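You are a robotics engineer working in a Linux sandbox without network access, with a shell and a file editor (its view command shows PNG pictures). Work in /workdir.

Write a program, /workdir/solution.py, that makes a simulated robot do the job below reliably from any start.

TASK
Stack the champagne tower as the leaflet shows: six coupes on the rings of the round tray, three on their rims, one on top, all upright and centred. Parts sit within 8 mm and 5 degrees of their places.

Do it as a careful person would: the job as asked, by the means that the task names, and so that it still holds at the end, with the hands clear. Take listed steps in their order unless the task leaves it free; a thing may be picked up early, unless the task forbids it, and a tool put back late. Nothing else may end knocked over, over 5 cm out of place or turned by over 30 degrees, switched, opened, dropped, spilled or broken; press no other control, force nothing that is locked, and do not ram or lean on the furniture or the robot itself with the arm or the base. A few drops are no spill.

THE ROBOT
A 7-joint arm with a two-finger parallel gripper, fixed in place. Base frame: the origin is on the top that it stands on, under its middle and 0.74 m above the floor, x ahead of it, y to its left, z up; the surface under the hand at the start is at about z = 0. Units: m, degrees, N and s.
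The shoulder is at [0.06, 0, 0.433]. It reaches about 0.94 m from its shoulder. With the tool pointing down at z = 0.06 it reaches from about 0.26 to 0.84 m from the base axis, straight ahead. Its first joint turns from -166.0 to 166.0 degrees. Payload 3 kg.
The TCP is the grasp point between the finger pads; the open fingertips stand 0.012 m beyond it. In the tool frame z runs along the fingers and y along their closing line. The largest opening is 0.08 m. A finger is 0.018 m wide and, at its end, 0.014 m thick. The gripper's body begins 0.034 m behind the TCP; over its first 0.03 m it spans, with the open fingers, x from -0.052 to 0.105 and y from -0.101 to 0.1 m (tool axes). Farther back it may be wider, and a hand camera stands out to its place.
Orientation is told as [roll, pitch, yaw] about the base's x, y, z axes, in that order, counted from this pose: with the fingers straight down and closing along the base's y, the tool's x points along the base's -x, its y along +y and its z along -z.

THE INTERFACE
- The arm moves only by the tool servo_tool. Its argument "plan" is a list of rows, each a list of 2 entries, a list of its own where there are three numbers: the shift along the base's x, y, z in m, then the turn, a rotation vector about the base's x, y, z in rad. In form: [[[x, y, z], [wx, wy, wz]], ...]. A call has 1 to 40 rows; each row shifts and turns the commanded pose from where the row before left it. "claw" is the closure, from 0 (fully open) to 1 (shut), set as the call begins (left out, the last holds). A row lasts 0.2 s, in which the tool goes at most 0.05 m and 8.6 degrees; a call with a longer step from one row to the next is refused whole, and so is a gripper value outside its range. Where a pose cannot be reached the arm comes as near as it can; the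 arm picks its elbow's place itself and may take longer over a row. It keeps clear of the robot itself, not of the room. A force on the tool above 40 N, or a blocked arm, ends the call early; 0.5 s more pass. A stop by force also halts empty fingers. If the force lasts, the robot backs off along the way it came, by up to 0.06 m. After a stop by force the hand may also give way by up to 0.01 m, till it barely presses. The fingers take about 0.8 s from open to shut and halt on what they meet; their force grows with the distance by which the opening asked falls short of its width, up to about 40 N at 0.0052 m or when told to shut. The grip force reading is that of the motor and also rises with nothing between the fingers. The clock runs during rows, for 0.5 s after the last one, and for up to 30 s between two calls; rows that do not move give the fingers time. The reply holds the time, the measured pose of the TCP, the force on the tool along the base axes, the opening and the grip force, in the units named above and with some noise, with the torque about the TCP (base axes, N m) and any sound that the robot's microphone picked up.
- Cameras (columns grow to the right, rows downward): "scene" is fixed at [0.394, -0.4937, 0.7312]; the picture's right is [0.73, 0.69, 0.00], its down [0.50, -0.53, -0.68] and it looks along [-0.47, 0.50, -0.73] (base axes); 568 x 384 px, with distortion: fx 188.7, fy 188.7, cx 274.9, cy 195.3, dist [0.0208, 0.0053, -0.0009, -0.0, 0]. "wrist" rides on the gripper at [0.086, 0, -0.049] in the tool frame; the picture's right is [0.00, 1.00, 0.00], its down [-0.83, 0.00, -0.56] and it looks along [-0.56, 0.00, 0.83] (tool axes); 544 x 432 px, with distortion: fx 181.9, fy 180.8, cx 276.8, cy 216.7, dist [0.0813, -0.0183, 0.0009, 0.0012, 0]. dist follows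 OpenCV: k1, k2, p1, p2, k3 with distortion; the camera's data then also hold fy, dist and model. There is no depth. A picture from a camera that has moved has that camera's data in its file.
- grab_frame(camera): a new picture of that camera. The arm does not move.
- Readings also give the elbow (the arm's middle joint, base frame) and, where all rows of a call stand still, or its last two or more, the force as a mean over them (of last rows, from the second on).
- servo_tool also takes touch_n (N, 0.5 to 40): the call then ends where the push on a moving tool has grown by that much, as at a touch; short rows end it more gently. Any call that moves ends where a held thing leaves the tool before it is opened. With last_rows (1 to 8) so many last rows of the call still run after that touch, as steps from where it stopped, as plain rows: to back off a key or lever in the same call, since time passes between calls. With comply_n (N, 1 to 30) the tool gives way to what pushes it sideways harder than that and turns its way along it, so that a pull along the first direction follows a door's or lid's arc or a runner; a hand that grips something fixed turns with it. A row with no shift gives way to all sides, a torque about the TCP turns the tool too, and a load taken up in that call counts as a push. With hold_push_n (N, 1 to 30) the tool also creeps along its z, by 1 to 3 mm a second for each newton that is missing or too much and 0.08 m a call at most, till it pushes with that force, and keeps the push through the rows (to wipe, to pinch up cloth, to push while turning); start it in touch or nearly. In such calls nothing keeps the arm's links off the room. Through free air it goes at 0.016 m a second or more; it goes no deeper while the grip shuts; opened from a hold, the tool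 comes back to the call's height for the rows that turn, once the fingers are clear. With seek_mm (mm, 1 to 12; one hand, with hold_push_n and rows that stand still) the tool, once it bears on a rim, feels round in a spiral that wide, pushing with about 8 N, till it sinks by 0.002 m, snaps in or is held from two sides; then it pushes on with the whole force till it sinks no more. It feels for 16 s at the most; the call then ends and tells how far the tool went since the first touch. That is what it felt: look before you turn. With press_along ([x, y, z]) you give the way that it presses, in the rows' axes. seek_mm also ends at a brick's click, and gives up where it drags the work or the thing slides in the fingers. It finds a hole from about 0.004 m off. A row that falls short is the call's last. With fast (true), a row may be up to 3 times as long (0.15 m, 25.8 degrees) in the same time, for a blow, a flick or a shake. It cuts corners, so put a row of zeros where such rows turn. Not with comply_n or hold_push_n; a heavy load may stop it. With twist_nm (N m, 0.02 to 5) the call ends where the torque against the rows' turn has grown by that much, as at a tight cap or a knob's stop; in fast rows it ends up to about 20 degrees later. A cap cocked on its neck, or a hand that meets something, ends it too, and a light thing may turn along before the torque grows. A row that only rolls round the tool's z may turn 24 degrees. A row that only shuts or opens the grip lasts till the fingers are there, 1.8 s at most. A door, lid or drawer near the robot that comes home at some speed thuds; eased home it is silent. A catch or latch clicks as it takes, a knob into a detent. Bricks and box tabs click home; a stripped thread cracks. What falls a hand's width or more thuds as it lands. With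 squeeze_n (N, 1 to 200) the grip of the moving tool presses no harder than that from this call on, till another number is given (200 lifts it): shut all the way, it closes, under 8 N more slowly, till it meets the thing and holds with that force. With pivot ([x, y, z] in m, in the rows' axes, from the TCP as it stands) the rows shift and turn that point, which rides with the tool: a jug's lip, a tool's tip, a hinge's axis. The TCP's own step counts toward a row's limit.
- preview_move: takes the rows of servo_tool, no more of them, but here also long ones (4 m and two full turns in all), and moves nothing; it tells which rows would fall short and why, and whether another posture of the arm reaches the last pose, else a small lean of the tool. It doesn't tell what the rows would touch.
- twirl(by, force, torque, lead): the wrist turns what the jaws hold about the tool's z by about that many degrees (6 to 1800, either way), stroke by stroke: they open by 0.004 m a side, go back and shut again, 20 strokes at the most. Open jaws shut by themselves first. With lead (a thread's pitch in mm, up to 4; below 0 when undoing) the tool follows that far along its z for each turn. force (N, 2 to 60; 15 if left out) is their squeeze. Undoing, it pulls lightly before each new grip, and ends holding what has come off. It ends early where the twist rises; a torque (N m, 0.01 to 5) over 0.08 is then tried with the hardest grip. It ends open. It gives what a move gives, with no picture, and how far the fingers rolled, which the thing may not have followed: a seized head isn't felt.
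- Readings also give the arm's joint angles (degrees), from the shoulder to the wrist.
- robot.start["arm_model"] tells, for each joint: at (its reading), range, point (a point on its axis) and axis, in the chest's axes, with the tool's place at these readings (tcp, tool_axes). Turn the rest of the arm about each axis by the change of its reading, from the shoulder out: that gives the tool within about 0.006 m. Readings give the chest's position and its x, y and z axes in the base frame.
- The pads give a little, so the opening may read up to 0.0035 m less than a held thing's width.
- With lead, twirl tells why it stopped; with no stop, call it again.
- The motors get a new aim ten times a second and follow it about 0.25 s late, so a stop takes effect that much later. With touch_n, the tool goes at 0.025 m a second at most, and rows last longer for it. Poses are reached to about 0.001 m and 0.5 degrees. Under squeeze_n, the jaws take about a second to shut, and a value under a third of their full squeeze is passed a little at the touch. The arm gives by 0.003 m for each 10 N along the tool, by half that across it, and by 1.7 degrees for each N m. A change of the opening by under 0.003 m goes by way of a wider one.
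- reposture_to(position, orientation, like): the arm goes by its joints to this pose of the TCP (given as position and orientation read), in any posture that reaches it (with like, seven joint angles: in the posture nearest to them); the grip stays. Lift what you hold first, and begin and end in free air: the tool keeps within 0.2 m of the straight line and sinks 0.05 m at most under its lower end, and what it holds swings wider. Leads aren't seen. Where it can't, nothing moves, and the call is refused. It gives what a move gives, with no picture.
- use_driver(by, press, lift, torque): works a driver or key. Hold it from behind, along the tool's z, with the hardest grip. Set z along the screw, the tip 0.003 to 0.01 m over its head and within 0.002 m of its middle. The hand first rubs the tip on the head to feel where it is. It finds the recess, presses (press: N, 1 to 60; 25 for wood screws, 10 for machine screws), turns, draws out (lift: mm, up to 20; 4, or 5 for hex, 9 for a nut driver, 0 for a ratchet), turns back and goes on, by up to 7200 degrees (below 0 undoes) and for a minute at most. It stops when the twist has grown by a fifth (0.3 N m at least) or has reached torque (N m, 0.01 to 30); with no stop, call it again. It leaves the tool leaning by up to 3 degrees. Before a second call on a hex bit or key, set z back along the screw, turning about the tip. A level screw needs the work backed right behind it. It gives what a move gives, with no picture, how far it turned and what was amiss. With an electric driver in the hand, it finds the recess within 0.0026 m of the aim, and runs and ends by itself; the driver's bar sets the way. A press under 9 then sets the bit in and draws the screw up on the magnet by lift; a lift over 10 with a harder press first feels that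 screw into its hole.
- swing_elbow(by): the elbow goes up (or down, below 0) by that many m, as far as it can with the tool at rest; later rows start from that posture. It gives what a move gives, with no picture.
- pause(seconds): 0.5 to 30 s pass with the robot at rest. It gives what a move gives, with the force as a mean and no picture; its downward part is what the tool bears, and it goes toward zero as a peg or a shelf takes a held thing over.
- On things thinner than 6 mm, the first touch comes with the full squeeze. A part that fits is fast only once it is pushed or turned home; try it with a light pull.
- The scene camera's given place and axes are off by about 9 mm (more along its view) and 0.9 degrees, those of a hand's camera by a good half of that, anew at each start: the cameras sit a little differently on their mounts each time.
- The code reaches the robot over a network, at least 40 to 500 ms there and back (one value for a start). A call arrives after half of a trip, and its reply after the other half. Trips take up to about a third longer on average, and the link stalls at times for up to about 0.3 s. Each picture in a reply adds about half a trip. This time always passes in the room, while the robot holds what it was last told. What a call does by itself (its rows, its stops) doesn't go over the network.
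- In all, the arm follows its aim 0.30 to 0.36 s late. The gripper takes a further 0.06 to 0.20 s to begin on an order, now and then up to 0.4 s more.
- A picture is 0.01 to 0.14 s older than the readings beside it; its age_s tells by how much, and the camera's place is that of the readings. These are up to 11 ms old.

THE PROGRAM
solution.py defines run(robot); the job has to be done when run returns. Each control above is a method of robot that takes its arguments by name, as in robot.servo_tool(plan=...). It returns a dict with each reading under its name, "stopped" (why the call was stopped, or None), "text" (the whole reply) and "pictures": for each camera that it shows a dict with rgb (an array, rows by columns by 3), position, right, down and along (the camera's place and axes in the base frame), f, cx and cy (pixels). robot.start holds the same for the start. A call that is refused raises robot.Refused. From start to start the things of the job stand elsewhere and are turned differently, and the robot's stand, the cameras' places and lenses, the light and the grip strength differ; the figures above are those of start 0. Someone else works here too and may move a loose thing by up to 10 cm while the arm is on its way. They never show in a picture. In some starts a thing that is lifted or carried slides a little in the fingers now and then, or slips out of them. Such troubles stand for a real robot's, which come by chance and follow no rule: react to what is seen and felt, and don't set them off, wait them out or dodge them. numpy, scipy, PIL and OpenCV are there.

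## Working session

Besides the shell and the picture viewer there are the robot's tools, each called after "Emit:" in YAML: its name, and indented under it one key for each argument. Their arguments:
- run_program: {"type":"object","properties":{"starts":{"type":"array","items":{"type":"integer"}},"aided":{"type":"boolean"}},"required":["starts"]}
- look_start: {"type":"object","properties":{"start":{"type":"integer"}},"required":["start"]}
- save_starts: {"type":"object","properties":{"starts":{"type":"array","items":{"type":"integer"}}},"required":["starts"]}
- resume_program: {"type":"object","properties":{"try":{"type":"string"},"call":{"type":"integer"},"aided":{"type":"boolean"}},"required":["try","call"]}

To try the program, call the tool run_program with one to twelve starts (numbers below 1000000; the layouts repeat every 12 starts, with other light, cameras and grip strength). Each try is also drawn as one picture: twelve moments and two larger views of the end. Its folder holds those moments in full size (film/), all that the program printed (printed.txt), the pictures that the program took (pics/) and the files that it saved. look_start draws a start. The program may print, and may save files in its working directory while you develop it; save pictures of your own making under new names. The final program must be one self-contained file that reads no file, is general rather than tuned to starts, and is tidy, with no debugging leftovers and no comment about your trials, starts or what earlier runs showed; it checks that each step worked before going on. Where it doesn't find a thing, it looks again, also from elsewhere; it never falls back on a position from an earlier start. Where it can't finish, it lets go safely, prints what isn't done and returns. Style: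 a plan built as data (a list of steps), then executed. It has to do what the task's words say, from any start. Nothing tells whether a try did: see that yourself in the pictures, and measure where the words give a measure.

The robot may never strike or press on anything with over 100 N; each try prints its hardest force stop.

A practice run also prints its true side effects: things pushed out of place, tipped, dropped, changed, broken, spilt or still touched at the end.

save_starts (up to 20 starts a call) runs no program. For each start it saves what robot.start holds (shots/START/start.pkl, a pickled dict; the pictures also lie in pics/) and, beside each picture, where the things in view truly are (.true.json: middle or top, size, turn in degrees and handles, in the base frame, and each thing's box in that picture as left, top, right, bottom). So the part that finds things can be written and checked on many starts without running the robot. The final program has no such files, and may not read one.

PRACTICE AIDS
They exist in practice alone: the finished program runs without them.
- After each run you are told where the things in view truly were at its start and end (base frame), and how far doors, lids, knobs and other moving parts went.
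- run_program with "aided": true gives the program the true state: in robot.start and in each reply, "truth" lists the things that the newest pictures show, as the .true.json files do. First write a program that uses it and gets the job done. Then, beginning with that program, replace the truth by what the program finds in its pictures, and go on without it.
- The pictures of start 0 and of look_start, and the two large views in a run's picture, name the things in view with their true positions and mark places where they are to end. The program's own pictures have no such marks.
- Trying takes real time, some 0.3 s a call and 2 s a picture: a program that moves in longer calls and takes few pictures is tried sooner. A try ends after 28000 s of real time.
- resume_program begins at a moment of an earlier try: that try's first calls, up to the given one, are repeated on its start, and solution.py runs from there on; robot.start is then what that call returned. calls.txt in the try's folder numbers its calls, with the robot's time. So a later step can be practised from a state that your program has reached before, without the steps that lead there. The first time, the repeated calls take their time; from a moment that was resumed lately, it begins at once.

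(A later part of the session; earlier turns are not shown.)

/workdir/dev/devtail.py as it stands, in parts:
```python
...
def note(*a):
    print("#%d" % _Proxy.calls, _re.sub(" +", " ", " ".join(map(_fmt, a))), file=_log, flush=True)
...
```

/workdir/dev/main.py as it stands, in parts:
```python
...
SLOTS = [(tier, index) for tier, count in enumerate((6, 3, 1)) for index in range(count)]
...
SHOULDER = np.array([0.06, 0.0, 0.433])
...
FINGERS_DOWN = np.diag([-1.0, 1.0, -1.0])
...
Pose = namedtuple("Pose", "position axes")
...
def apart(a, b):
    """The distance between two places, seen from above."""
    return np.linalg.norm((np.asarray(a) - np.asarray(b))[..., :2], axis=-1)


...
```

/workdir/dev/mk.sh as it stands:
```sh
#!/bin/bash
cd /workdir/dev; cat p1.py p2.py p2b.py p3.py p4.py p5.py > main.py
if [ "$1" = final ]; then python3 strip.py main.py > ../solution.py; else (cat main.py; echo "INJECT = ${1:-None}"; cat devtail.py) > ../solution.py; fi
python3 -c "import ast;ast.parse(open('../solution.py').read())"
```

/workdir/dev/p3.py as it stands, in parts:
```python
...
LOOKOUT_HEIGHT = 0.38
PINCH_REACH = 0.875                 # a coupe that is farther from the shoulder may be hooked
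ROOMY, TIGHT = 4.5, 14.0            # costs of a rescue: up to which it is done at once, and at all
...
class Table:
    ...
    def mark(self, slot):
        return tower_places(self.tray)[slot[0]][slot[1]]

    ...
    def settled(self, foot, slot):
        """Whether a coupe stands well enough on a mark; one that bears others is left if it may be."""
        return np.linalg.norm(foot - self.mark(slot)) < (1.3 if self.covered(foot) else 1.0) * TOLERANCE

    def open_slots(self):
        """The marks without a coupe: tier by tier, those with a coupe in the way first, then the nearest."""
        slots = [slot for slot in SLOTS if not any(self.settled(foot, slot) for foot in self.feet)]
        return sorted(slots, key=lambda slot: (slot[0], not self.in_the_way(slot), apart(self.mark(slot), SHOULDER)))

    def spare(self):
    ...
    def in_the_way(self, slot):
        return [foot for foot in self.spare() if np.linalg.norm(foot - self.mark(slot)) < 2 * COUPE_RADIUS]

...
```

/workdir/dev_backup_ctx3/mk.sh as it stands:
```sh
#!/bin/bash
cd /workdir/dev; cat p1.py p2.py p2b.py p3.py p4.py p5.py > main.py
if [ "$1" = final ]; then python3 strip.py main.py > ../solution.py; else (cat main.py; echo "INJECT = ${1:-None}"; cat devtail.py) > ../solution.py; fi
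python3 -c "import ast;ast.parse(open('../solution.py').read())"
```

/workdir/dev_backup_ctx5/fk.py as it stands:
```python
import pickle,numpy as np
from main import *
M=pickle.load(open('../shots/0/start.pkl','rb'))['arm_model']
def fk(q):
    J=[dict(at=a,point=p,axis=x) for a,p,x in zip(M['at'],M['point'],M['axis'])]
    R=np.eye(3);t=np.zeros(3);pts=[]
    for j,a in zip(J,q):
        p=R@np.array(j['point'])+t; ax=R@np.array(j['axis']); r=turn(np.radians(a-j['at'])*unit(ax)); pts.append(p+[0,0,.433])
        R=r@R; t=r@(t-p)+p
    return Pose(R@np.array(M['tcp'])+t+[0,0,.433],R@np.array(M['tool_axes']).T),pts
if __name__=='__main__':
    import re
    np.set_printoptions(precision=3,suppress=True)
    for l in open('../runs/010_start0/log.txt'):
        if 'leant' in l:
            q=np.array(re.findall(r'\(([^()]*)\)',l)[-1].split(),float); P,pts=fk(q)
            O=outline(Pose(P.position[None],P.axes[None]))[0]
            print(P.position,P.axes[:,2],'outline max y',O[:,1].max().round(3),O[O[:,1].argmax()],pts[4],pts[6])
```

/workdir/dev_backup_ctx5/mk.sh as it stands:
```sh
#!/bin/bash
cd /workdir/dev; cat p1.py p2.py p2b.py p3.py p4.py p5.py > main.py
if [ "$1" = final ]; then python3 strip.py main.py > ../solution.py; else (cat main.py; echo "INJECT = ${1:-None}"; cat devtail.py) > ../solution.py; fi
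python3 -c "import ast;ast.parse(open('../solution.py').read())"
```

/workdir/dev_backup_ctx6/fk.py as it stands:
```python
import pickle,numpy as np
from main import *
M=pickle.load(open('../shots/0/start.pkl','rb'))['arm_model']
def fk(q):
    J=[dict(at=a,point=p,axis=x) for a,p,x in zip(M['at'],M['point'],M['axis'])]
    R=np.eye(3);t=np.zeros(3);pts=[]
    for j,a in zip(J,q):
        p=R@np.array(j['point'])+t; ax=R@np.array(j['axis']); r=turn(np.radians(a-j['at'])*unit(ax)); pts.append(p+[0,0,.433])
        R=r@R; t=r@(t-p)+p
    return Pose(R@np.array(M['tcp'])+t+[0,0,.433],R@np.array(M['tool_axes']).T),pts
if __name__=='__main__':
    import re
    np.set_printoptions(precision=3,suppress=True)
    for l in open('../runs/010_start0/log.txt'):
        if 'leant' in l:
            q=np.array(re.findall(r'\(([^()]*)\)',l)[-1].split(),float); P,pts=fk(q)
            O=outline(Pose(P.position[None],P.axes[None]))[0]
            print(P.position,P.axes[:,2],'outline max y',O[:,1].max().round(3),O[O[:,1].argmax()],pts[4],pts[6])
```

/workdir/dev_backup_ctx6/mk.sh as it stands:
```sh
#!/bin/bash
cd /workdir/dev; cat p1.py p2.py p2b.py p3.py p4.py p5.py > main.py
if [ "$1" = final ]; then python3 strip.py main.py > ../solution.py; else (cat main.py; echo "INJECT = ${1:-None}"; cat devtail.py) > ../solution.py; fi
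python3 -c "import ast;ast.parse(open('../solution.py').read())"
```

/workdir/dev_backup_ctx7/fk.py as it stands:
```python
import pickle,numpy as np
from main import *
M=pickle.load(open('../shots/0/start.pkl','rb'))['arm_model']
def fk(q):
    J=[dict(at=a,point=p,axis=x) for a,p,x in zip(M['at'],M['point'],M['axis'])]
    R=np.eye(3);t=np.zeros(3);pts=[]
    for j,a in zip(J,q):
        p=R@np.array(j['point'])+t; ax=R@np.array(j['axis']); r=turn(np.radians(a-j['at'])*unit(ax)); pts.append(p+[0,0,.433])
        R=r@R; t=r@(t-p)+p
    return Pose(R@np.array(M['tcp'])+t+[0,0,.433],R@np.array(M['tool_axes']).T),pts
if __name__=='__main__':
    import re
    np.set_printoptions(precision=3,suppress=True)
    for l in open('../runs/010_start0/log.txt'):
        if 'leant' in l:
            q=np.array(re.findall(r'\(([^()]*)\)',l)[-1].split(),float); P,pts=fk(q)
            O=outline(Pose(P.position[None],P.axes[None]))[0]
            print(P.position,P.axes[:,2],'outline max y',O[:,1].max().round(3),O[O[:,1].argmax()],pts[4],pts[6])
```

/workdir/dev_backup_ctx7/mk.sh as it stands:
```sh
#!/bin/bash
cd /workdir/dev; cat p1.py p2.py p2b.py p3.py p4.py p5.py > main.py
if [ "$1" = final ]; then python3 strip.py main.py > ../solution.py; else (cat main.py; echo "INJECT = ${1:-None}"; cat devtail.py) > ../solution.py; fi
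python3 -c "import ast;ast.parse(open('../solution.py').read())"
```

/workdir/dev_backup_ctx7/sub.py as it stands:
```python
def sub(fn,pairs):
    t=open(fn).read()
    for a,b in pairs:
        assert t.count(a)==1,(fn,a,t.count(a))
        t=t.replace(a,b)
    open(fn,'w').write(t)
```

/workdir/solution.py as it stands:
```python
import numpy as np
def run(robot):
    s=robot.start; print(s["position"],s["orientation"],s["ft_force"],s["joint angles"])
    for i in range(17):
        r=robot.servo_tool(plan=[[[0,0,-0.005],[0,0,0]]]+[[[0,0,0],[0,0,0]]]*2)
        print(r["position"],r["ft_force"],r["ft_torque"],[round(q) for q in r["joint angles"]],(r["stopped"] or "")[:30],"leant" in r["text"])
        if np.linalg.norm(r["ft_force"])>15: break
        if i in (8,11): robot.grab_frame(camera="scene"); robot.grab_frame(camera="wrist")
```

Emit:
resume_program:
  try: "038_start403"
  call: 76
  aided: false

```text
start 403: the program ran to its end; ended at 155 s after 21 calls; force stops 0; side effects: none; picture: runs/039_start403/film.png
truly, at the start (base frame, m): tower tray middle [0.288, -0.043, 0.008], turned -94.0 degrees; champagne coupe middle [0.223, 0.185, 0.045], turned -86.0 degrees; champagne coupe middle [0.324, 0.192, 0.045], turned -86.0 degrees; champagne coupe middle [0.421, 0.189, 0.045], turned -92.0 degrees; champagne coupe middle [0.252, 0.334, 0.045], turned -93.0 degrees; champagne coupe middle [0.423, 0.302, 0.045], turned -110.0 degrees; champagne coupe middle [0.185, -0.269, 0.045], turned -85.0 degrees; champagne coupe middle [0.316, -0.272, 0.045], turned -98.0 degrees; champagne coupe middle [0.423, -0.274, 0.045], turned -87.0 degrees; champagne coupe middle [0.208, -0.411, 0.045], turned -92.0 degrees; champagne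 coupe middle [0.429, -0.382, 0.045], turned -105.0 degrees; leaflet middle [0.582, -0.04, 0.133], turned -90.0 degrees; gold-rimmed flute middle [0.315, -0.555, 0.072], turned -90.0 degrees; gin miniature middle [0.415, -0.565, 0.051], turned -90.0 degrees
truly, at the end (base frame, m): tower tray middle [0.288, -0.043, 0.008], turned -94.0 degrees; champagne coupe middle [0.223, 0.185, 0.045], turned -86.0 degrees; champagne coupe middle [0.324, 0.192, 0.045], turned -86.0 degrees; champagne coupe middle [0.421, 0.189, 0.045], turned -92.0 degrees; champagne coupe middle [0.252, 0.334, 0.045], turned -93.0 degrees; champagne coupe middle [0.261, -0.086, 0.05], turned -83.0 degrees; champagne coupe middle [0.316, -0.272, 0.045], turned -98.0 degrees; champagne coupe middle [0.39, -0.206, 0.045], turned -93.0 degrees; champagne coupe middle [0.208, -0.411, 0.045], turned -92.0 degrees; champagne coupe middle [0.429, -0.382, 0.045], turned -105.0 degrees; leaflet middle [0.582, -0.04, 0.133], turned -90.0 degrees
[0.2229, -0.0265, 0.2079] [-8.5, 42.6, -27.4] [-0.6, -0.6, 0.3] [-21.8, -7.3, 10.9, 168.6, 4.3, 61.9, 9.1]
[0.2231, -0.0265, 0.2026] [-0.1, -0.4, 1.7] [-0.01, 0.03, -0.02] [-22, -6, 11, 168, 4, 61, 9]  False
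[0.2229, -0.0279, 0.1979] [0.0, -0.3, 0.0] [0.02, 0.02, 0.01] [-22, -5, 11, 168, 4, 60, 9]  False
[0.2223, -0.0273, 0.1925] [-0.5, -0.1, -0.1] [0.05, 0.02, 0.02] [-22, -3, 11, 168, 4, 58, 10]  False
[0.2224, -0.0274, 0.1874] [0.1, -0.1, 0.7] [-0.01, 0.02, -0.03] [-22, -2, 11, 168, 3, 57, 10]  False
[0.2225, -0.0275, 0.1822] [0.1, -0.2, 0.3] [0.01, -0.01, 0.02] [-22, -1, 11, 168, 3, 56, 10]  False
[0.2224, -0.0274, 0.177] [0.6, -0.9, 0.7] [0.01, -0.03, -0.03] [-22, 1, 10, 168, 3, 55, 10]  False
[0.2228, -0.0267, 0.1726] [-0.2, -0.3, 0.6] [0.0, 0.03, 0.0] [-22, 2, 10, 168, 3, 54, 10]  False
[0.2226, -0.0268, 0.1676] [0.7, 0.7, 0.8] [0.03, -0.02, 0.01] [-22, 3, 10, 168, 2, 52, 10]  False
[0.2219, -0.0265, 0.1624] [0.4, -0.5, 0.8] [0.0, 0.0, -0.04] [-22, 4, 10, 168, 2, 51, 11]  False
[0.2213, -0.0274, 0.1572] [0.3, 0.3, 0.2] [-0.02, 0.01, -0.03] [-22, 6, 10, 167, 2, 50, 11]  False
[0.222, -0.0263, 0.1519] [0.2, 0.0, -0.5] [0.04, 0.02, -0.01] [-22, 7, 10, 167, 1, 49, 11]  False
[0.222, -0.0264, 0.1467] [-0.4, -0.2, 0.9] [0.0, 0.03, 0.01] [-22, 8, 10, 167, 1, 48, 11]  False
[0.2219, -0.0262, 0.1416] [0.6, 0.5, -0.1] [-0.02, 0.0, 0.0] [-22, 10, 10, 167, 1, 47, 12]  False
[0.2221, -0.0263, 0.1362] [0.1, -0.1, -0.5] [0.01, -0.01, 0.03] [-22, 11, 9, 166, 0, 46, 12]  False
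[0.2221, -0.0265, 0.1312] [0.5, -0.1, -0.5] [-0.01, -0.01, -0.01] [-22, 13, 9, 166, 0, 45, 12]  False
[0.2219, -0.0277, 0.1259] [-0.5, 0.0, 0.2] [-0.01, 0.0, 0.05] [-22, 14, 9, 166, -1, 44, 12]  False
[0.2219, -0.0277, 0.1218] [-0.7, -0.4, 0.4] [-0.01, 0.03, -0.01] [-22, 15, 9, 165, -1, 43, 12]  False
```

```bash
cd /workdir/dev; ./mk.sh final; cd ..; grep -E "SETBACK stopped" runs/038_start403/log.txt | rev | cut -c1-60 | rev; cd dev; cat > t47.py <<'E'
from fk import *
np.set_printoptions(precision=3,suppress=True,linewidth=170)
M0=M
for pos,ori in (((0.2085,-0.007,0.165),(-8,43,-31.4)),((0.207,-0.0073,0.165),(-12.1,37.6,-34.4)),((0.208,-0.008,0.1302),(-10.8,39,-33.5))):
    P=Pose(np.array(pos),Rotation.from_euler('xyz',ori,degrees=True).as_matrix()@FINGERS_DOWN)
    cam=np.array([[x,y,z] for x in (0.105,) for y in (-0.022,0.022) for z in (-0.034,-0.07)])
    W=P.position+cam@P.axes.T; print('camera corners',W,'r',apart(W,SHOULDER))
    B=P.position+np.array([[x,y,z] for x in (-0.03,0.03) for y in (-0.1,0.1) for z in (-0.034,)])@P.axes.T; print('body',B,apart(B,SHOULDER))
E
python3 t47.py; grep -h -B1 -A8 "CHOOSE.*0.18[0-9]* -0.0[34]" ../runs/026_start67/log.txt | grep -E "PIC" | cut -c1-120 | head -4
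```

```text
camera corners [[ 0.155  0.005  0.263]
 [ 0.179 -0.003  0.29 ]
 [ 0.175  0.045  0.259]
 [ 0.198  0.036  0.285]] r [0.096 0.119 0.123 0.143]
body [[ 0.206 -0.116  0.179]
 [ 0.293  0.063  0.159]
 [ 0.168 -0.093  0.22 ]
 [ 0.255  0.086  0.2  ]] [0.186 0.241 0.143 0.213]
camera corners [[0.149 0.015 0.259]
 [0.171 0.009 0.287]
 [0.169 0.053 0.252]
 [0.191 0.048 0.28 ]] r [0.091 0.112 0.121 0.139]
body [[ 0.203 -0.114  0.19 ]
 [ 0.292  0.062  0.156]
 [ 0.163 -0.087  0.226]
 [ 0.253  0.088  0.193]] [0.183 0.24  0.135 0.212]
camera corners [[0.151 0.011 0.225]
 [0.174 0.005 0.253]
 [0.171 0.05  0.219]
 [0.193 0.044 0.247]] r [0.092 0.114 0.122 0.14 ]
body [[ 0.204 -0.116  0.152]
 [ 0.293  0.061  0.123]
 [ 0.165 -0.09   0.19 ]
 [ 0.254  0.087  0.16 ]] [0.185 0.241 0.138 0.213]
#14  PIC wrist t 31.8 (0.1925 -0.2242 0.1321) (-12.9 39.5 -19.4) 0.0225 q (-26 16 -17 158 -35 43 3)bash: rev: command not found
bash: rev: command not found
```

```bash
cd /workdir; grep -E "SETBACK stopped" runs/038_start403/log.txt | python3 -c "
import sys
for l in sys.stdin: print(l.strip()[-45:])"; grep -E "CHOOSE|PIC" runs/026_start67/log.txt | sed -n 7,14p | cut -c1-160
```

```text
as the tool got (0.208 -0.0059 0.1757) 0.0054
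as the tool got (0.208 -0.0064 0.1715) 0.0051
as the tool got (0.2068 -0.0064 0.1861) 0.005
as the tool got (0.2076 -0.0065 0.159) 0.0053
#12 CHOOSE (0 9.023 [ 0.1845 -0.2692 0. ] [ 0.1891 -0.0362 0.005 ] 2.56 [ 0.3 -60.3 0.1 -13. 39.3 40.6] [ 0.2 -2.6 0.1 -13. 39.3 -47. ]) 600
#14  PIC wrist t 31.8 (0.1925 -0.2242 0.1321) (-12.9 39.5 -19.4) 0.0225 q (-26 16 -17 158 -35 43 3)
#19  PIC wrist t 40.9 (0.1939 -0.2316 0.118) (-12.9 39 -19.9) 0.0049 q (-27 19 -18 156 -34 40 3)
#21  PIC wrist t 44.5 (0.2156 -0.0105 0.1169) (-11.3 38.9 -48.6) 0.0049 q (-21 14 8 169 16 36 15)
#23  PIC wrist t 47 (0.2155 -0.0095 0.104) (-11.3 38.9 -48.6) 0.0049 q (-21 17 8 168 16 33 14)
#28  PIC wrist t 56.9 (0.2192 -0.0051 0.1376) (-10.7 39.1 -48.2) 0.0221 q (-21 8 9 170 17 41 15)
#29 CHOOSE (0 2.603 [0.4209 0.1912 0. ] [0.2654 0.0017 0.005 ] 1.638 [ 0.4 23.9 0.1 11.7 31.5 -35.5] [ 0.2 -7.5 0.1 11.7 31.5 48.4]) 540
#32  PIC wrist t 63.5 (0.4053 0.1471 0.1321) (11.8 31.5 -11.8) 0.0221 q (-10 23 23 143 22 41 8)
```

```bash
cd /workdir/dev; python3 - <<'E'
from sub import sub
sub('p3.py',[
('''        """The marks without a coupe: tier by tier, those with a coupe in the way first, then the nearest."""
        slots = [slot for slot in SLOTS if not any(self.settled(foot, slot) for foot in self.feet)]
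        return sorted(slots, key=lambda slot: (slot[0], not self.in_the_way(slot), apart(self.mark(slot), SHOULDER)))
''','''        """The marks without a coupe, tier by tier: a cramped one, those with a coupe in the way, the rest."""
        def rank(slot):
            distance = apart(self.mark(slot), SHOULDER)
            return slot[0], distance > CRAMPED, not self.in_the_way(slot), distance

        return sorted((slot for slot in SLOTS if not any(self.settled(foot, slot) for foot in self.feet)), key=rank)
'''),
('''PINCH_REACH = 0.875 ''','''CRAMPED = 0.17                      # a mark that is nearer to the shoulder is hard to fill from above
PINCH_REACH = 0.875 ''')])
E
./mk.sh final; python3 lint.py; ./mk.sh
```

```text
unused def run
False False
```

Emit:
resume_program:
  try: "037_start403"
  call: 33
  aided: false

```text
start 403: the program ran to its end; ended at 513 s after 272 calls; force stops 0; side effects: none; picture: runs/040_start403/film.png
truly, at the start (base frame, m): tower tray middle [0.288, -0.043, 0.008], turned -94.0 degrees; champagne coupe middle [0.223, 0.185, 0.045], turned -86.0 degrees; champagne coupe middle [0.324, 0.192, 0.045], turned -86.0 degrees; champagne coupe middle [0.421, 0.189, 0.045], turned -92.0 degrees; champagne coupe middle [0.252, 0.334, 0.045], turned -93.0 degrees; champagne coupe middle [0.423, 0.302, 0.045], turned -110.0 degrees; champagne coupe middle [0.185, -0.269, 0.045], turned -85.0 degrees; champagne coupe middle [0.316, -0.272, 0.045], turned -98.0 degrees; champagne coupe middle [0.423, -0.274, 0.045], turned -87.0 degrees; champagne coupe middle [0.208, -0.411, 0.045], turned -92.0 degrees; champagne coupe middle [0.429, -0.382, 0.045], turned -105.0 degrees; leaflet middle [0.582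, -0.04, 0.133], turned -90.0 degrees; gold-rimmed flute middle [0.315, -0.555, 0.072], turned -90.0 degrees; gin miniature middle [0.415, -0.565, 0.051], turned -90.0 degrees
truly, at the end (base frame, m): tower tray middle [0.288, -0.043, 0.008], turned -94.0 degrees; champagne coupe middle [0.237, -0.04, 0.14], turned -127.0 degrees; champagne coupe middle [0.265, 0.0, 0.05], turned -117.0 degrees; champagne coupe middle [0.342, 0.041, 0.05], turned -24.0 degrees; champagne coupe middle [0.287, -0.044, 0.23], turned -105.0 degrees; champagne coupe middle [0.315, -0.002, 0.14], turned -78.0 degrees; champagne coupe middle [0.188, -0.038, 0.05], turned -123.0 degrees; champagne coupe middle [0.26, -0.085, 0.05], turned 15.0 degrees; champagne coupe middle [0.337, -0.046, 0.05], turned 11.0 degrees; champagne coupe middle [0.31, -0.09, 0.14], turned 42.0 degrees; champagne coupe middle [0.331, -0.132, 0.05], turned -22.0 degrees; leaflet middle [0.582, -0.04, 0.133], turned -90.0 degrees
The tower stands.
```

```bash
cd /workdir/dev; ./mk.sh "(100,1,99)"; grep -n "^INJECT" ../solution.py
```

```text
1399:INJECT = (100,1,99)
```

Emit:
run_program:
  starts: [72,73,75,79,80,83]
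  aided: true

```text
start 72: the program ran to its end; ended at 464 s after 297 calls; force stops 0; side effects: none; picture: runs/041_start72/film.png
truly, at the start (base frame, m): tower tray middle [0.299, -0.039, 0.008], turned -84.0 degrees; champagne coupe middle [0.226, 0.185, 0.045], turned -90.0 degrees; champagne coupe middle [0.326, 0.196, 0.045], turned -96.0 degrees; champagne coupe middle [0.43, 0.185, 0.045], turned -90.0 degrees; champagne coupe middle [0.25, 0.311, 0.045], turned -105.0 degrees; champagne coupe middle [0.406, 0.309, 0.045], turned -96.0 degrees; champagne coupe middle [0.155, -0.277, 0.045], turned -89.0 degrees; champagne coupe middle [0.279, -0.27, 0.045], turned -80.0 degrees; champagne coupe middle [0.43, -0.265, 0.045], turned -90.0 degrees; champagne coupe middle [0.226, -0.374, 0.045], turned -90.0 degrees; champagne coupe middle [0.43, -0.372, 0.045], turned -86.0 degrees; leaflet middle [0.582, -0.04, 0.133], turned -90.0 degrees
truly, at the end (base frame, m): tower tray middle [0.299, -0.039, 0.008], turned -84.0 degrees; champagne coupe middle [0.25, -0.045, 0.14], turned -127.0 degrees; champagne coupe middle [0.34, 0.049, 0.05], turned -88.0 degrees; champagne coupe middle [0.269, -0.001, 0.05], turned -35.0 degrees; champagne coupe middle [0.319, 0.006, 0.14], turned -99.0 degrees; champagne coupe middle [0.299, -0.04, 0.23], turned -68.0 degrees; champagne coupe middle [0.278, -0.084, 0.05], turned 16.0 degrees; champagne coupe middle [0.201, -0.05, 0.05], turned -93.0 degrees; champagne coupe middle [0.348, -0.036, 0.05], turned 0.0 degrees; champagne coupe middle [0.328, -0.079, 0.14], turned -80.0 degrees; champagne coupe middle [0.356, -0.12, 0.05], turned -145.0 degrees; leaflet middle [0.582, -0.04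, 0.133], turned -90.0 degrees
Setback: injected fall
The tower stands.

start 73: the program ran to its end; ended at 596 s after 324 calls; force stops 0; side effects: none; picture: runs/041_start73/film.png
truly, at the start (base frame, m): tower tray middle [0.476, -0.311, 0.008], turned -180.0 degrees; champagne coupe middle [0.555, -0.096, 0.045], turned -157.0 degrees; champagne coupe middle [0.686, -0.31, 0.045], turned -174.0 degrees; champagne coupe middle [0.686, -0.416, 0.045], turned -178.0 degrees; champagne coupe middle [0.749, -0.207, 0.045], turned 173.0 degrees; champagne coupe middle [0.819, -0.422, 0.045], turned -167.0 degrees; champagne coupe middle [0.233, -0.161, 0.045], turned 162.0 degrees; champagne coupe middle [0.229, -0.305, 0.045], turned -170.0 degrees; champagne coupe middle [0.234, -0.426, 0.045], turned -177.0 degrees; champagne coupe middle [0.092, -0.261, 0.045], turned 148.0 degrees; champagne coupe middle [0.082, -0.391, 0.045], turned -169.0 degrees; leaflet middle [0.46, -0.582, 0.133], turned 180.0 degrees
truly, at the end (base frame, m): tower tray middle [0.476, -0.311, 0.008], turned -180.0 degrees; champagne coupe middle [0.474, -0.214, 0.05], turned -173.0 degrees; champagne coupe middle [0.431, -0.287, 0.05], turned -144.0 degrees; champagne coupe middle [0.518, -0.287, 0.05], turned 129.0 degrees; champagne coupe middle [0.474, -0.362, 0.05], turned 159.0 degrees; champagne coupe middle [0.475, -0.312, 0.23], turned 68.0 degrees; champagne coupe middle [0.431, -0.337, 0.14], turned 127.0 degrees; champagne coupe middle [0.56, -0.361, 0.05], turned -179.0 degrees; champagne coupe middle [0.39, -0.359, 0.05], turned -177.0 degrees; champagne coupe middle [0.52, -0.34, 0.14], turned -153.0 degrees; champagne coupe middle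 [0.475, -0.262, 0.14], turned -89.0 degrees; leaflet middle [0.46, -0.582, 0.133], turned 180.0 degrees
Setback: injected fall
Setback: the coupe is not where it should be
The tower stands.

start 75: the program ran to its end; ended at 546 s after 321 calls; force stops 0; side effects: none; picture: runs/041_start75/film.png
truly, at the start (base frame, m): tower tray middle [0.547, 0.103, 0.008], turned -137.0 degrees; champagne coupe middle [0.628, 0.324, 0.045], turned -125.0 degrees; champagne coupe middle [0.711, 0.258, 0.045], turned -135.0 degrees; champagne coupe middle [0.78, 0.193, 0.045], turned -137.0 degrees; champagne coupe middle [0.709, 0.426, 0.045], turned -102.0 degrees; champagne coupe middle [0.835, 0.33, 0.045], turned -113.0 degrees; champagne coupe middle [0.257, 0.048, 0.045], turned -106.0 degrees; champagne coupe middle [0.387, -0.049, 0.045], turned -145.0 degrees; champagne coupe middle [0.461, -0.117, 0.045], turned -135.0 degrees; champagne coupe middle [0.255, -0.116, 0.045], turned -127.0 degrees; champagne coupe middle [0.379, -0.234, 0.045], turned -123.0 degrees; gin miniature middle [0.247, -0.339, 0.051], turned -135.0 degrees; gold-rimmed flute middle [0.184, -0.262, 0.072], turned -135.0 degrees; champagne piccolo middle [0.184, -0.403, 0.095], turned -135.0 degrees; leaflet middle [0.737, -0.086, 0.133], turned -135.0 degrees
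truly, at the end (base frame, m): tower tray middle [0.547, 0.103, 0.008], turned -137.0 degrees; champagne coupe middle [0.48, 0.175, 0.05], turned -130.0 degrees; champagne coupe middle [0.561, 0.149, 0.05], turned 179.0 degrees; champagne coupe middle [0.581, 0.068, 0.05], turned -90.0 degrees; champagne coupe middle [0.644, 0.123, 0.05], turned 169.0 degrees; champagne coupe middle [0.596, 0.113, 0.14], turned 99.0 degrees; champagne coupe middle [0.546, 0.103, 0.23], turned -118.0 degrees; champagne coupe middle [0.499, 0.092, 0.05], turned -81.0 degrees; champagne coupe middle [0.518, 0.006, 0.05], turned -145.0 degrees; champagne coupe middle [0.532, 0.055, 0.14], turned -118.0 degrees; champagne coupe middle [0.513, 0.139, 0.14], turned -44.0 degrees; leaflet middle [0.737, -0.086, 0.133], turned -135.0 degrees
Setback: the coupe is no longer where it was
Setback: injected fall
The tower stands.

start 79: the program ran to its end; ended at 622 s after 353 calls; force stops 0; side effects: none; picture: runs/041_start79/film.png
truly, at the start (base frame, m): tower tray middle [0.288, -0.043, 0.008], turned -94.0 degrees; champagne coupe middle [0.223, 0.185, 0.045], turned -86.0 degrees; champagne coupe middle [0.324, 0.192, 0.045], turned -86.0 degrees; champagne coupe middle [0.421, 0.189, 0.045], turned -92.0 degrees; champagne coupe middle [0.252, 0.334, 0.045], turned -93.0 degrees; champagne coupe middle [0.423, 0.302, 0.045], turned -110.0 degrees; champagne coupe middle [0.185, -0.269, 0.045], turned -85.0 degrees; champagne coupe middle [0.316, -0.272, 0.045], turned -98.0 degrees; champagne coupe middle [0.423, -0.274, 0.045], turned -87.0 degrees; champagne coupe middle [0.208, -0.411, 0.045], turned -92.0 degrees; champagne coupe middle [0.429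, -0.382, 0.045], turned -105.0 degrees; leaflet middle [0.582, -0.04, 0.133], turned -90.0 degrees
truly, at the end (base frame, m): tower tray middle [0.288, -0.043, 0.008], turned -94.0 degrees; champagne coupe middle [0.236, -0.041, 0.14], turned 160.0 degrees; champagne coupe middle [0.337, -0.048, 0.05], turned -108.0 degrees; champagne coupe middle [0.267, -0.002, 0.05], turned -43.0 degrees; champagne coupe middle [0.315, -0.002, 0.14], turned -87.0 degrees; champagne coupe middle [0.343, 0.038, 0.05], turned -118.0 degrees; champagne coupe middle [0.188, -0.038, 0.05], turned -118.0 degrees; champagne coupe middle [0.26, -0.084, 0.05], turned 7.0 degrees; champagne coupe middle [0.33, -0.131, 0.05], turned -25.0 degrees; champagne coupe middle [0.286, -0.042, 0.23], turned -101.0 degrees; champagne coupe middle [0.31, -0.088, 0.14], turned 14.0 degrees; leaflet middle [0.582, -0.04, 0.133], turned -90.0 degrees
Setback: injected fall
The tower stands.

start 80: the program ran to its end; ended at 604 s after 346 calls; force stops 0; side effects: none; picture: runs/041_start80/film.png
truly, at the start (base frame, m): tower tray middle [0.534, 0.117, 0.008], turned -129.0 degrees; champagne coupe middle [0.584, 0.393, 0.045], turned -131.0 degrees; champagne coupe middle [0.725, 0.257, 0.045], turned -128.0 degrees; champagne coupe middle [0.788, 0.18, 0.045], turned -135.0 degrees; champagne coupe middle [0.705, 0.454, 0.045], turned -137.0 degrees; champagne coupe middle [0.877, 0.245, 0.045], turned -148.0 degrees; champagne coupe middle [0.288, 0.036, 0.045], turned -139.0 degrees; champagne coupe middle [0.366, -0.048, 0.045], turned -134.0 degrees; champagne coupe middle [0.456, -0.119, 0.045], turned -137.0 degrees; champagne coupe middle [0.254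, -0.098, 0.045], turned -144.0 degrees; champagne coupe middle [0.362, -0.197, 0.045], turned -158.0 degrees; gin miniature middle [0.247, -0.339, 0.051], turned -135.0 degrees; gold-rimmed flute middle [0.184, -0.262, 0.072], turned -135.0 degrees; champagne piccolo middle [0.184, -0.403, 0.095], turned -135.0 degrees; leaflet middle [0.734, -0.088, 0.133], turned -135.0 degrees
truly, at the end (base frame, m): tower tray middle [0.534, 0.117, 0.008], turned -129.0 degrees; champagne coupe middle [0.458, 0.178, 0.05], turned -146.0 degrees; champagne coupe middle [0.542, 0.164, 0.05], turned 165.0 degrees; champagne coupe middle [0.575, 0.088, 0.05], turned -67.0 degrees; champagne coupe middle [0.627, 0.151, 0.05], turned 108.0 degrees; champagne coupe middle [0.534, 0.116, 0.23], turned 98.0 degrees; champagne coupe middle [0.527, 0.068, 0.14], turned -171.0 degrees; champagne coupe middle [0.517, 0.018, 0.05], turned 174.0 degrees; champagne coupe middle [0.488, 0.1, 0.05], turned -136.0 degrees; champagne coupe middle [0.58, 0.134, 0.14], turned 143.0 degrees; champagne coupe middle [0.496, 0.147, 0.14], turned -82.0 degrees; leaflet middle [0.734, -0.088, 0.133], turned -135.0 degrees
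Setback: injected fall
The tower stands.

start 83: the program ran to its end; ended at 632 s after 318 calls; force stops 0; side effects: none; picture: runs/041_start83/film.png
truly, at the start (base frame, m): tower tray middle [0.307, -0.057, 0.008], turned -91.0 degrees; champagne coupe middle [0.21, 0.18, 0.045], turned -90.0 degrees; champagne coupe middle [0.312, 0.159, 0.045], turned -100.0 degrees; champagne coupe middle [0.423, 0.157, 0.045], turned -81.0 degrees; champagne coupe middle [0.248, 0.3, 0.045], turned -71.0 degrees; champagne coupe middle [0.466, 0.309, 0.045], turned -100.0 degrees; champagne coupe middle [0.201, -0.27, 0.045], turned -99.0 degrees; champagne coupe middle [0.32, -0.265, 0.045], turned -90.0 degrees; champagne coupe middle [0.426, -0.271, 0.045], turned -85.0 degrees; champagne coupe middle [0.266, -0.375, 0.045], turned -90.0 degrees; champagne coupe middle [0.404, -0.385, 0.045], turned -96.0 degrees; leaflet middle [0.582, -0.04, 0.133], turned -90.0 degrees
truly, at the end (base frame, m): tower tray middle [0.307, -0.057, 0.008], turned -91.0 degrees; champagne coupe middle [0.256, -0.055, 0.14], turned -133.0 degrees; champagne coupe middle [0.281, -0.014, 0.05], turned -84.0 degrees; champagne coupe middle [0.356, 0.03, 0.05], turned -147.0 degrees; champagne coupe middle [0.329, -0.1, 0.14], turned -149.0 degrees; champagne coupe middle [0.306, -0.056, 0.23], turned -63.0 degrees; champagne coupe middle [0.208, -0.054, 0.05], turned 18.0 degrees; champagne coupe middle [0.28, -0.097, 0.05], turned -166.0 degrees; champagne coupe middle [0.355, -0.057, 0.05], turned -136.0 degrees; champagne coupe middle [0.331, -0.013, 0.14], turned -88.0 degrees; champagne coupe middle [0.354, -0.142, 0.05], turned -110.0 degrees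; leaflet middle [0.582, -0.04, 0.133], turned -90.0 degrees
Setback: injected fall
Setback: the coupe is no longer where it was
The tower stands.
```

```bash
cd /workdir/dev; ./mk.sh final; python3 lint.py; cp ../solution.py ../final_v4.py; grep -c "INJECT\|SEED\|note(" ../solution.py; diff ../final_v3.py ../final_v4.py
```

```text
unused def run
False False
0
395a396,402
> def measure_close(view, coupe):
>     """Refines the place of a coupe from close by; its axis too, if it turns out to lean."""
>     coupe, (shown,) = measure_coupe([view], coupe, (8, 4, 2))
>     leaning, (better,) = measure_tilted([view], coupe)
>     return (leaning, better) if better > max(shown, SURE) + 0.2 else (coupe, shown)
> 
> 
507a515
> CRAMPED = 0.17                      # a mark that is nearer to the shoulder is hard to fill from above
723,725c731,736
<         """The marks without a coupe: tier by tier, those with a coupe in the way first, then the nearest."""
<         slots = [slot for slot in SLOTS if not any(self.settled(foot, slot) for foot in self.feet)]
<         return sorted(slots, key=lambda slot: (slot[0], not self.in_the_way(slot), apart(self.mark(slot), SHOULDER)))
---
>         """The marks without a coupe, tier by tier: a cramped one, those with a coupe in the way, the rest."""
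>         def rank(slot):
>             distance = apart(self.mark(slot), SHOULDER)
>             return slot[0], distance > CRAMPED, not self.in_the_way(slot), distance
> 
>         return sorted((slot for slot in SLOTS if not any(self.settled(foot, slot) for foot in self.feet)), key=rank)
885a897
>             """The whole cost of each pose, and the part of it that is strain."""
887c899,900
<             return self.crowding(poses, obstacles, held) + np.maximum(strain(poses) - needed, 0)
---
>             strained = np.maximum(strain(poses) - needed, 0)
>             return self.crowding(poses, obstacles, held) + strained, strained
893c906,907
<             before = np.maximum.accumulate(costs(low) * (shares > 0))
---
>             before = np.maximum.accumulate(costs(low)[0] * (shares > 0))
>             climb = np.zeros(len(shares))
896,897c910,914
<                 after = np.maximum.accumulate(costs(high)[::-1])[::-1]
<                 total = np.maximum(before, after) + 20.0 * (level - first[2]) * delay + 5.0 * abs(bulge)
---
>                 cost, strained = costs(high)
>                 after = np.maximum.accumulate(cost[::-1])[::-1]
>                 climb = np.maximum(climb, strained)
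>                 worst = np.max([before, after, np.maximum(climb, climb[-1])], axis=0)
>                 total = worst + 20.0 * (level - first[2]) * delay + 5.0 * abs(bulge)
1072c1089
< PATIENCE = 12       # so many rounds may pass without a further coupe on its mark
---
> PATIENCE = 16       # so many rounds may pass without a further coupe on its mark
1209c1226
<         coupe, (shown,) = measure_coupe([self.view()], source, (8, 4, 2))
---
>         coupe, shown = measure_close(self.view(), source)
```

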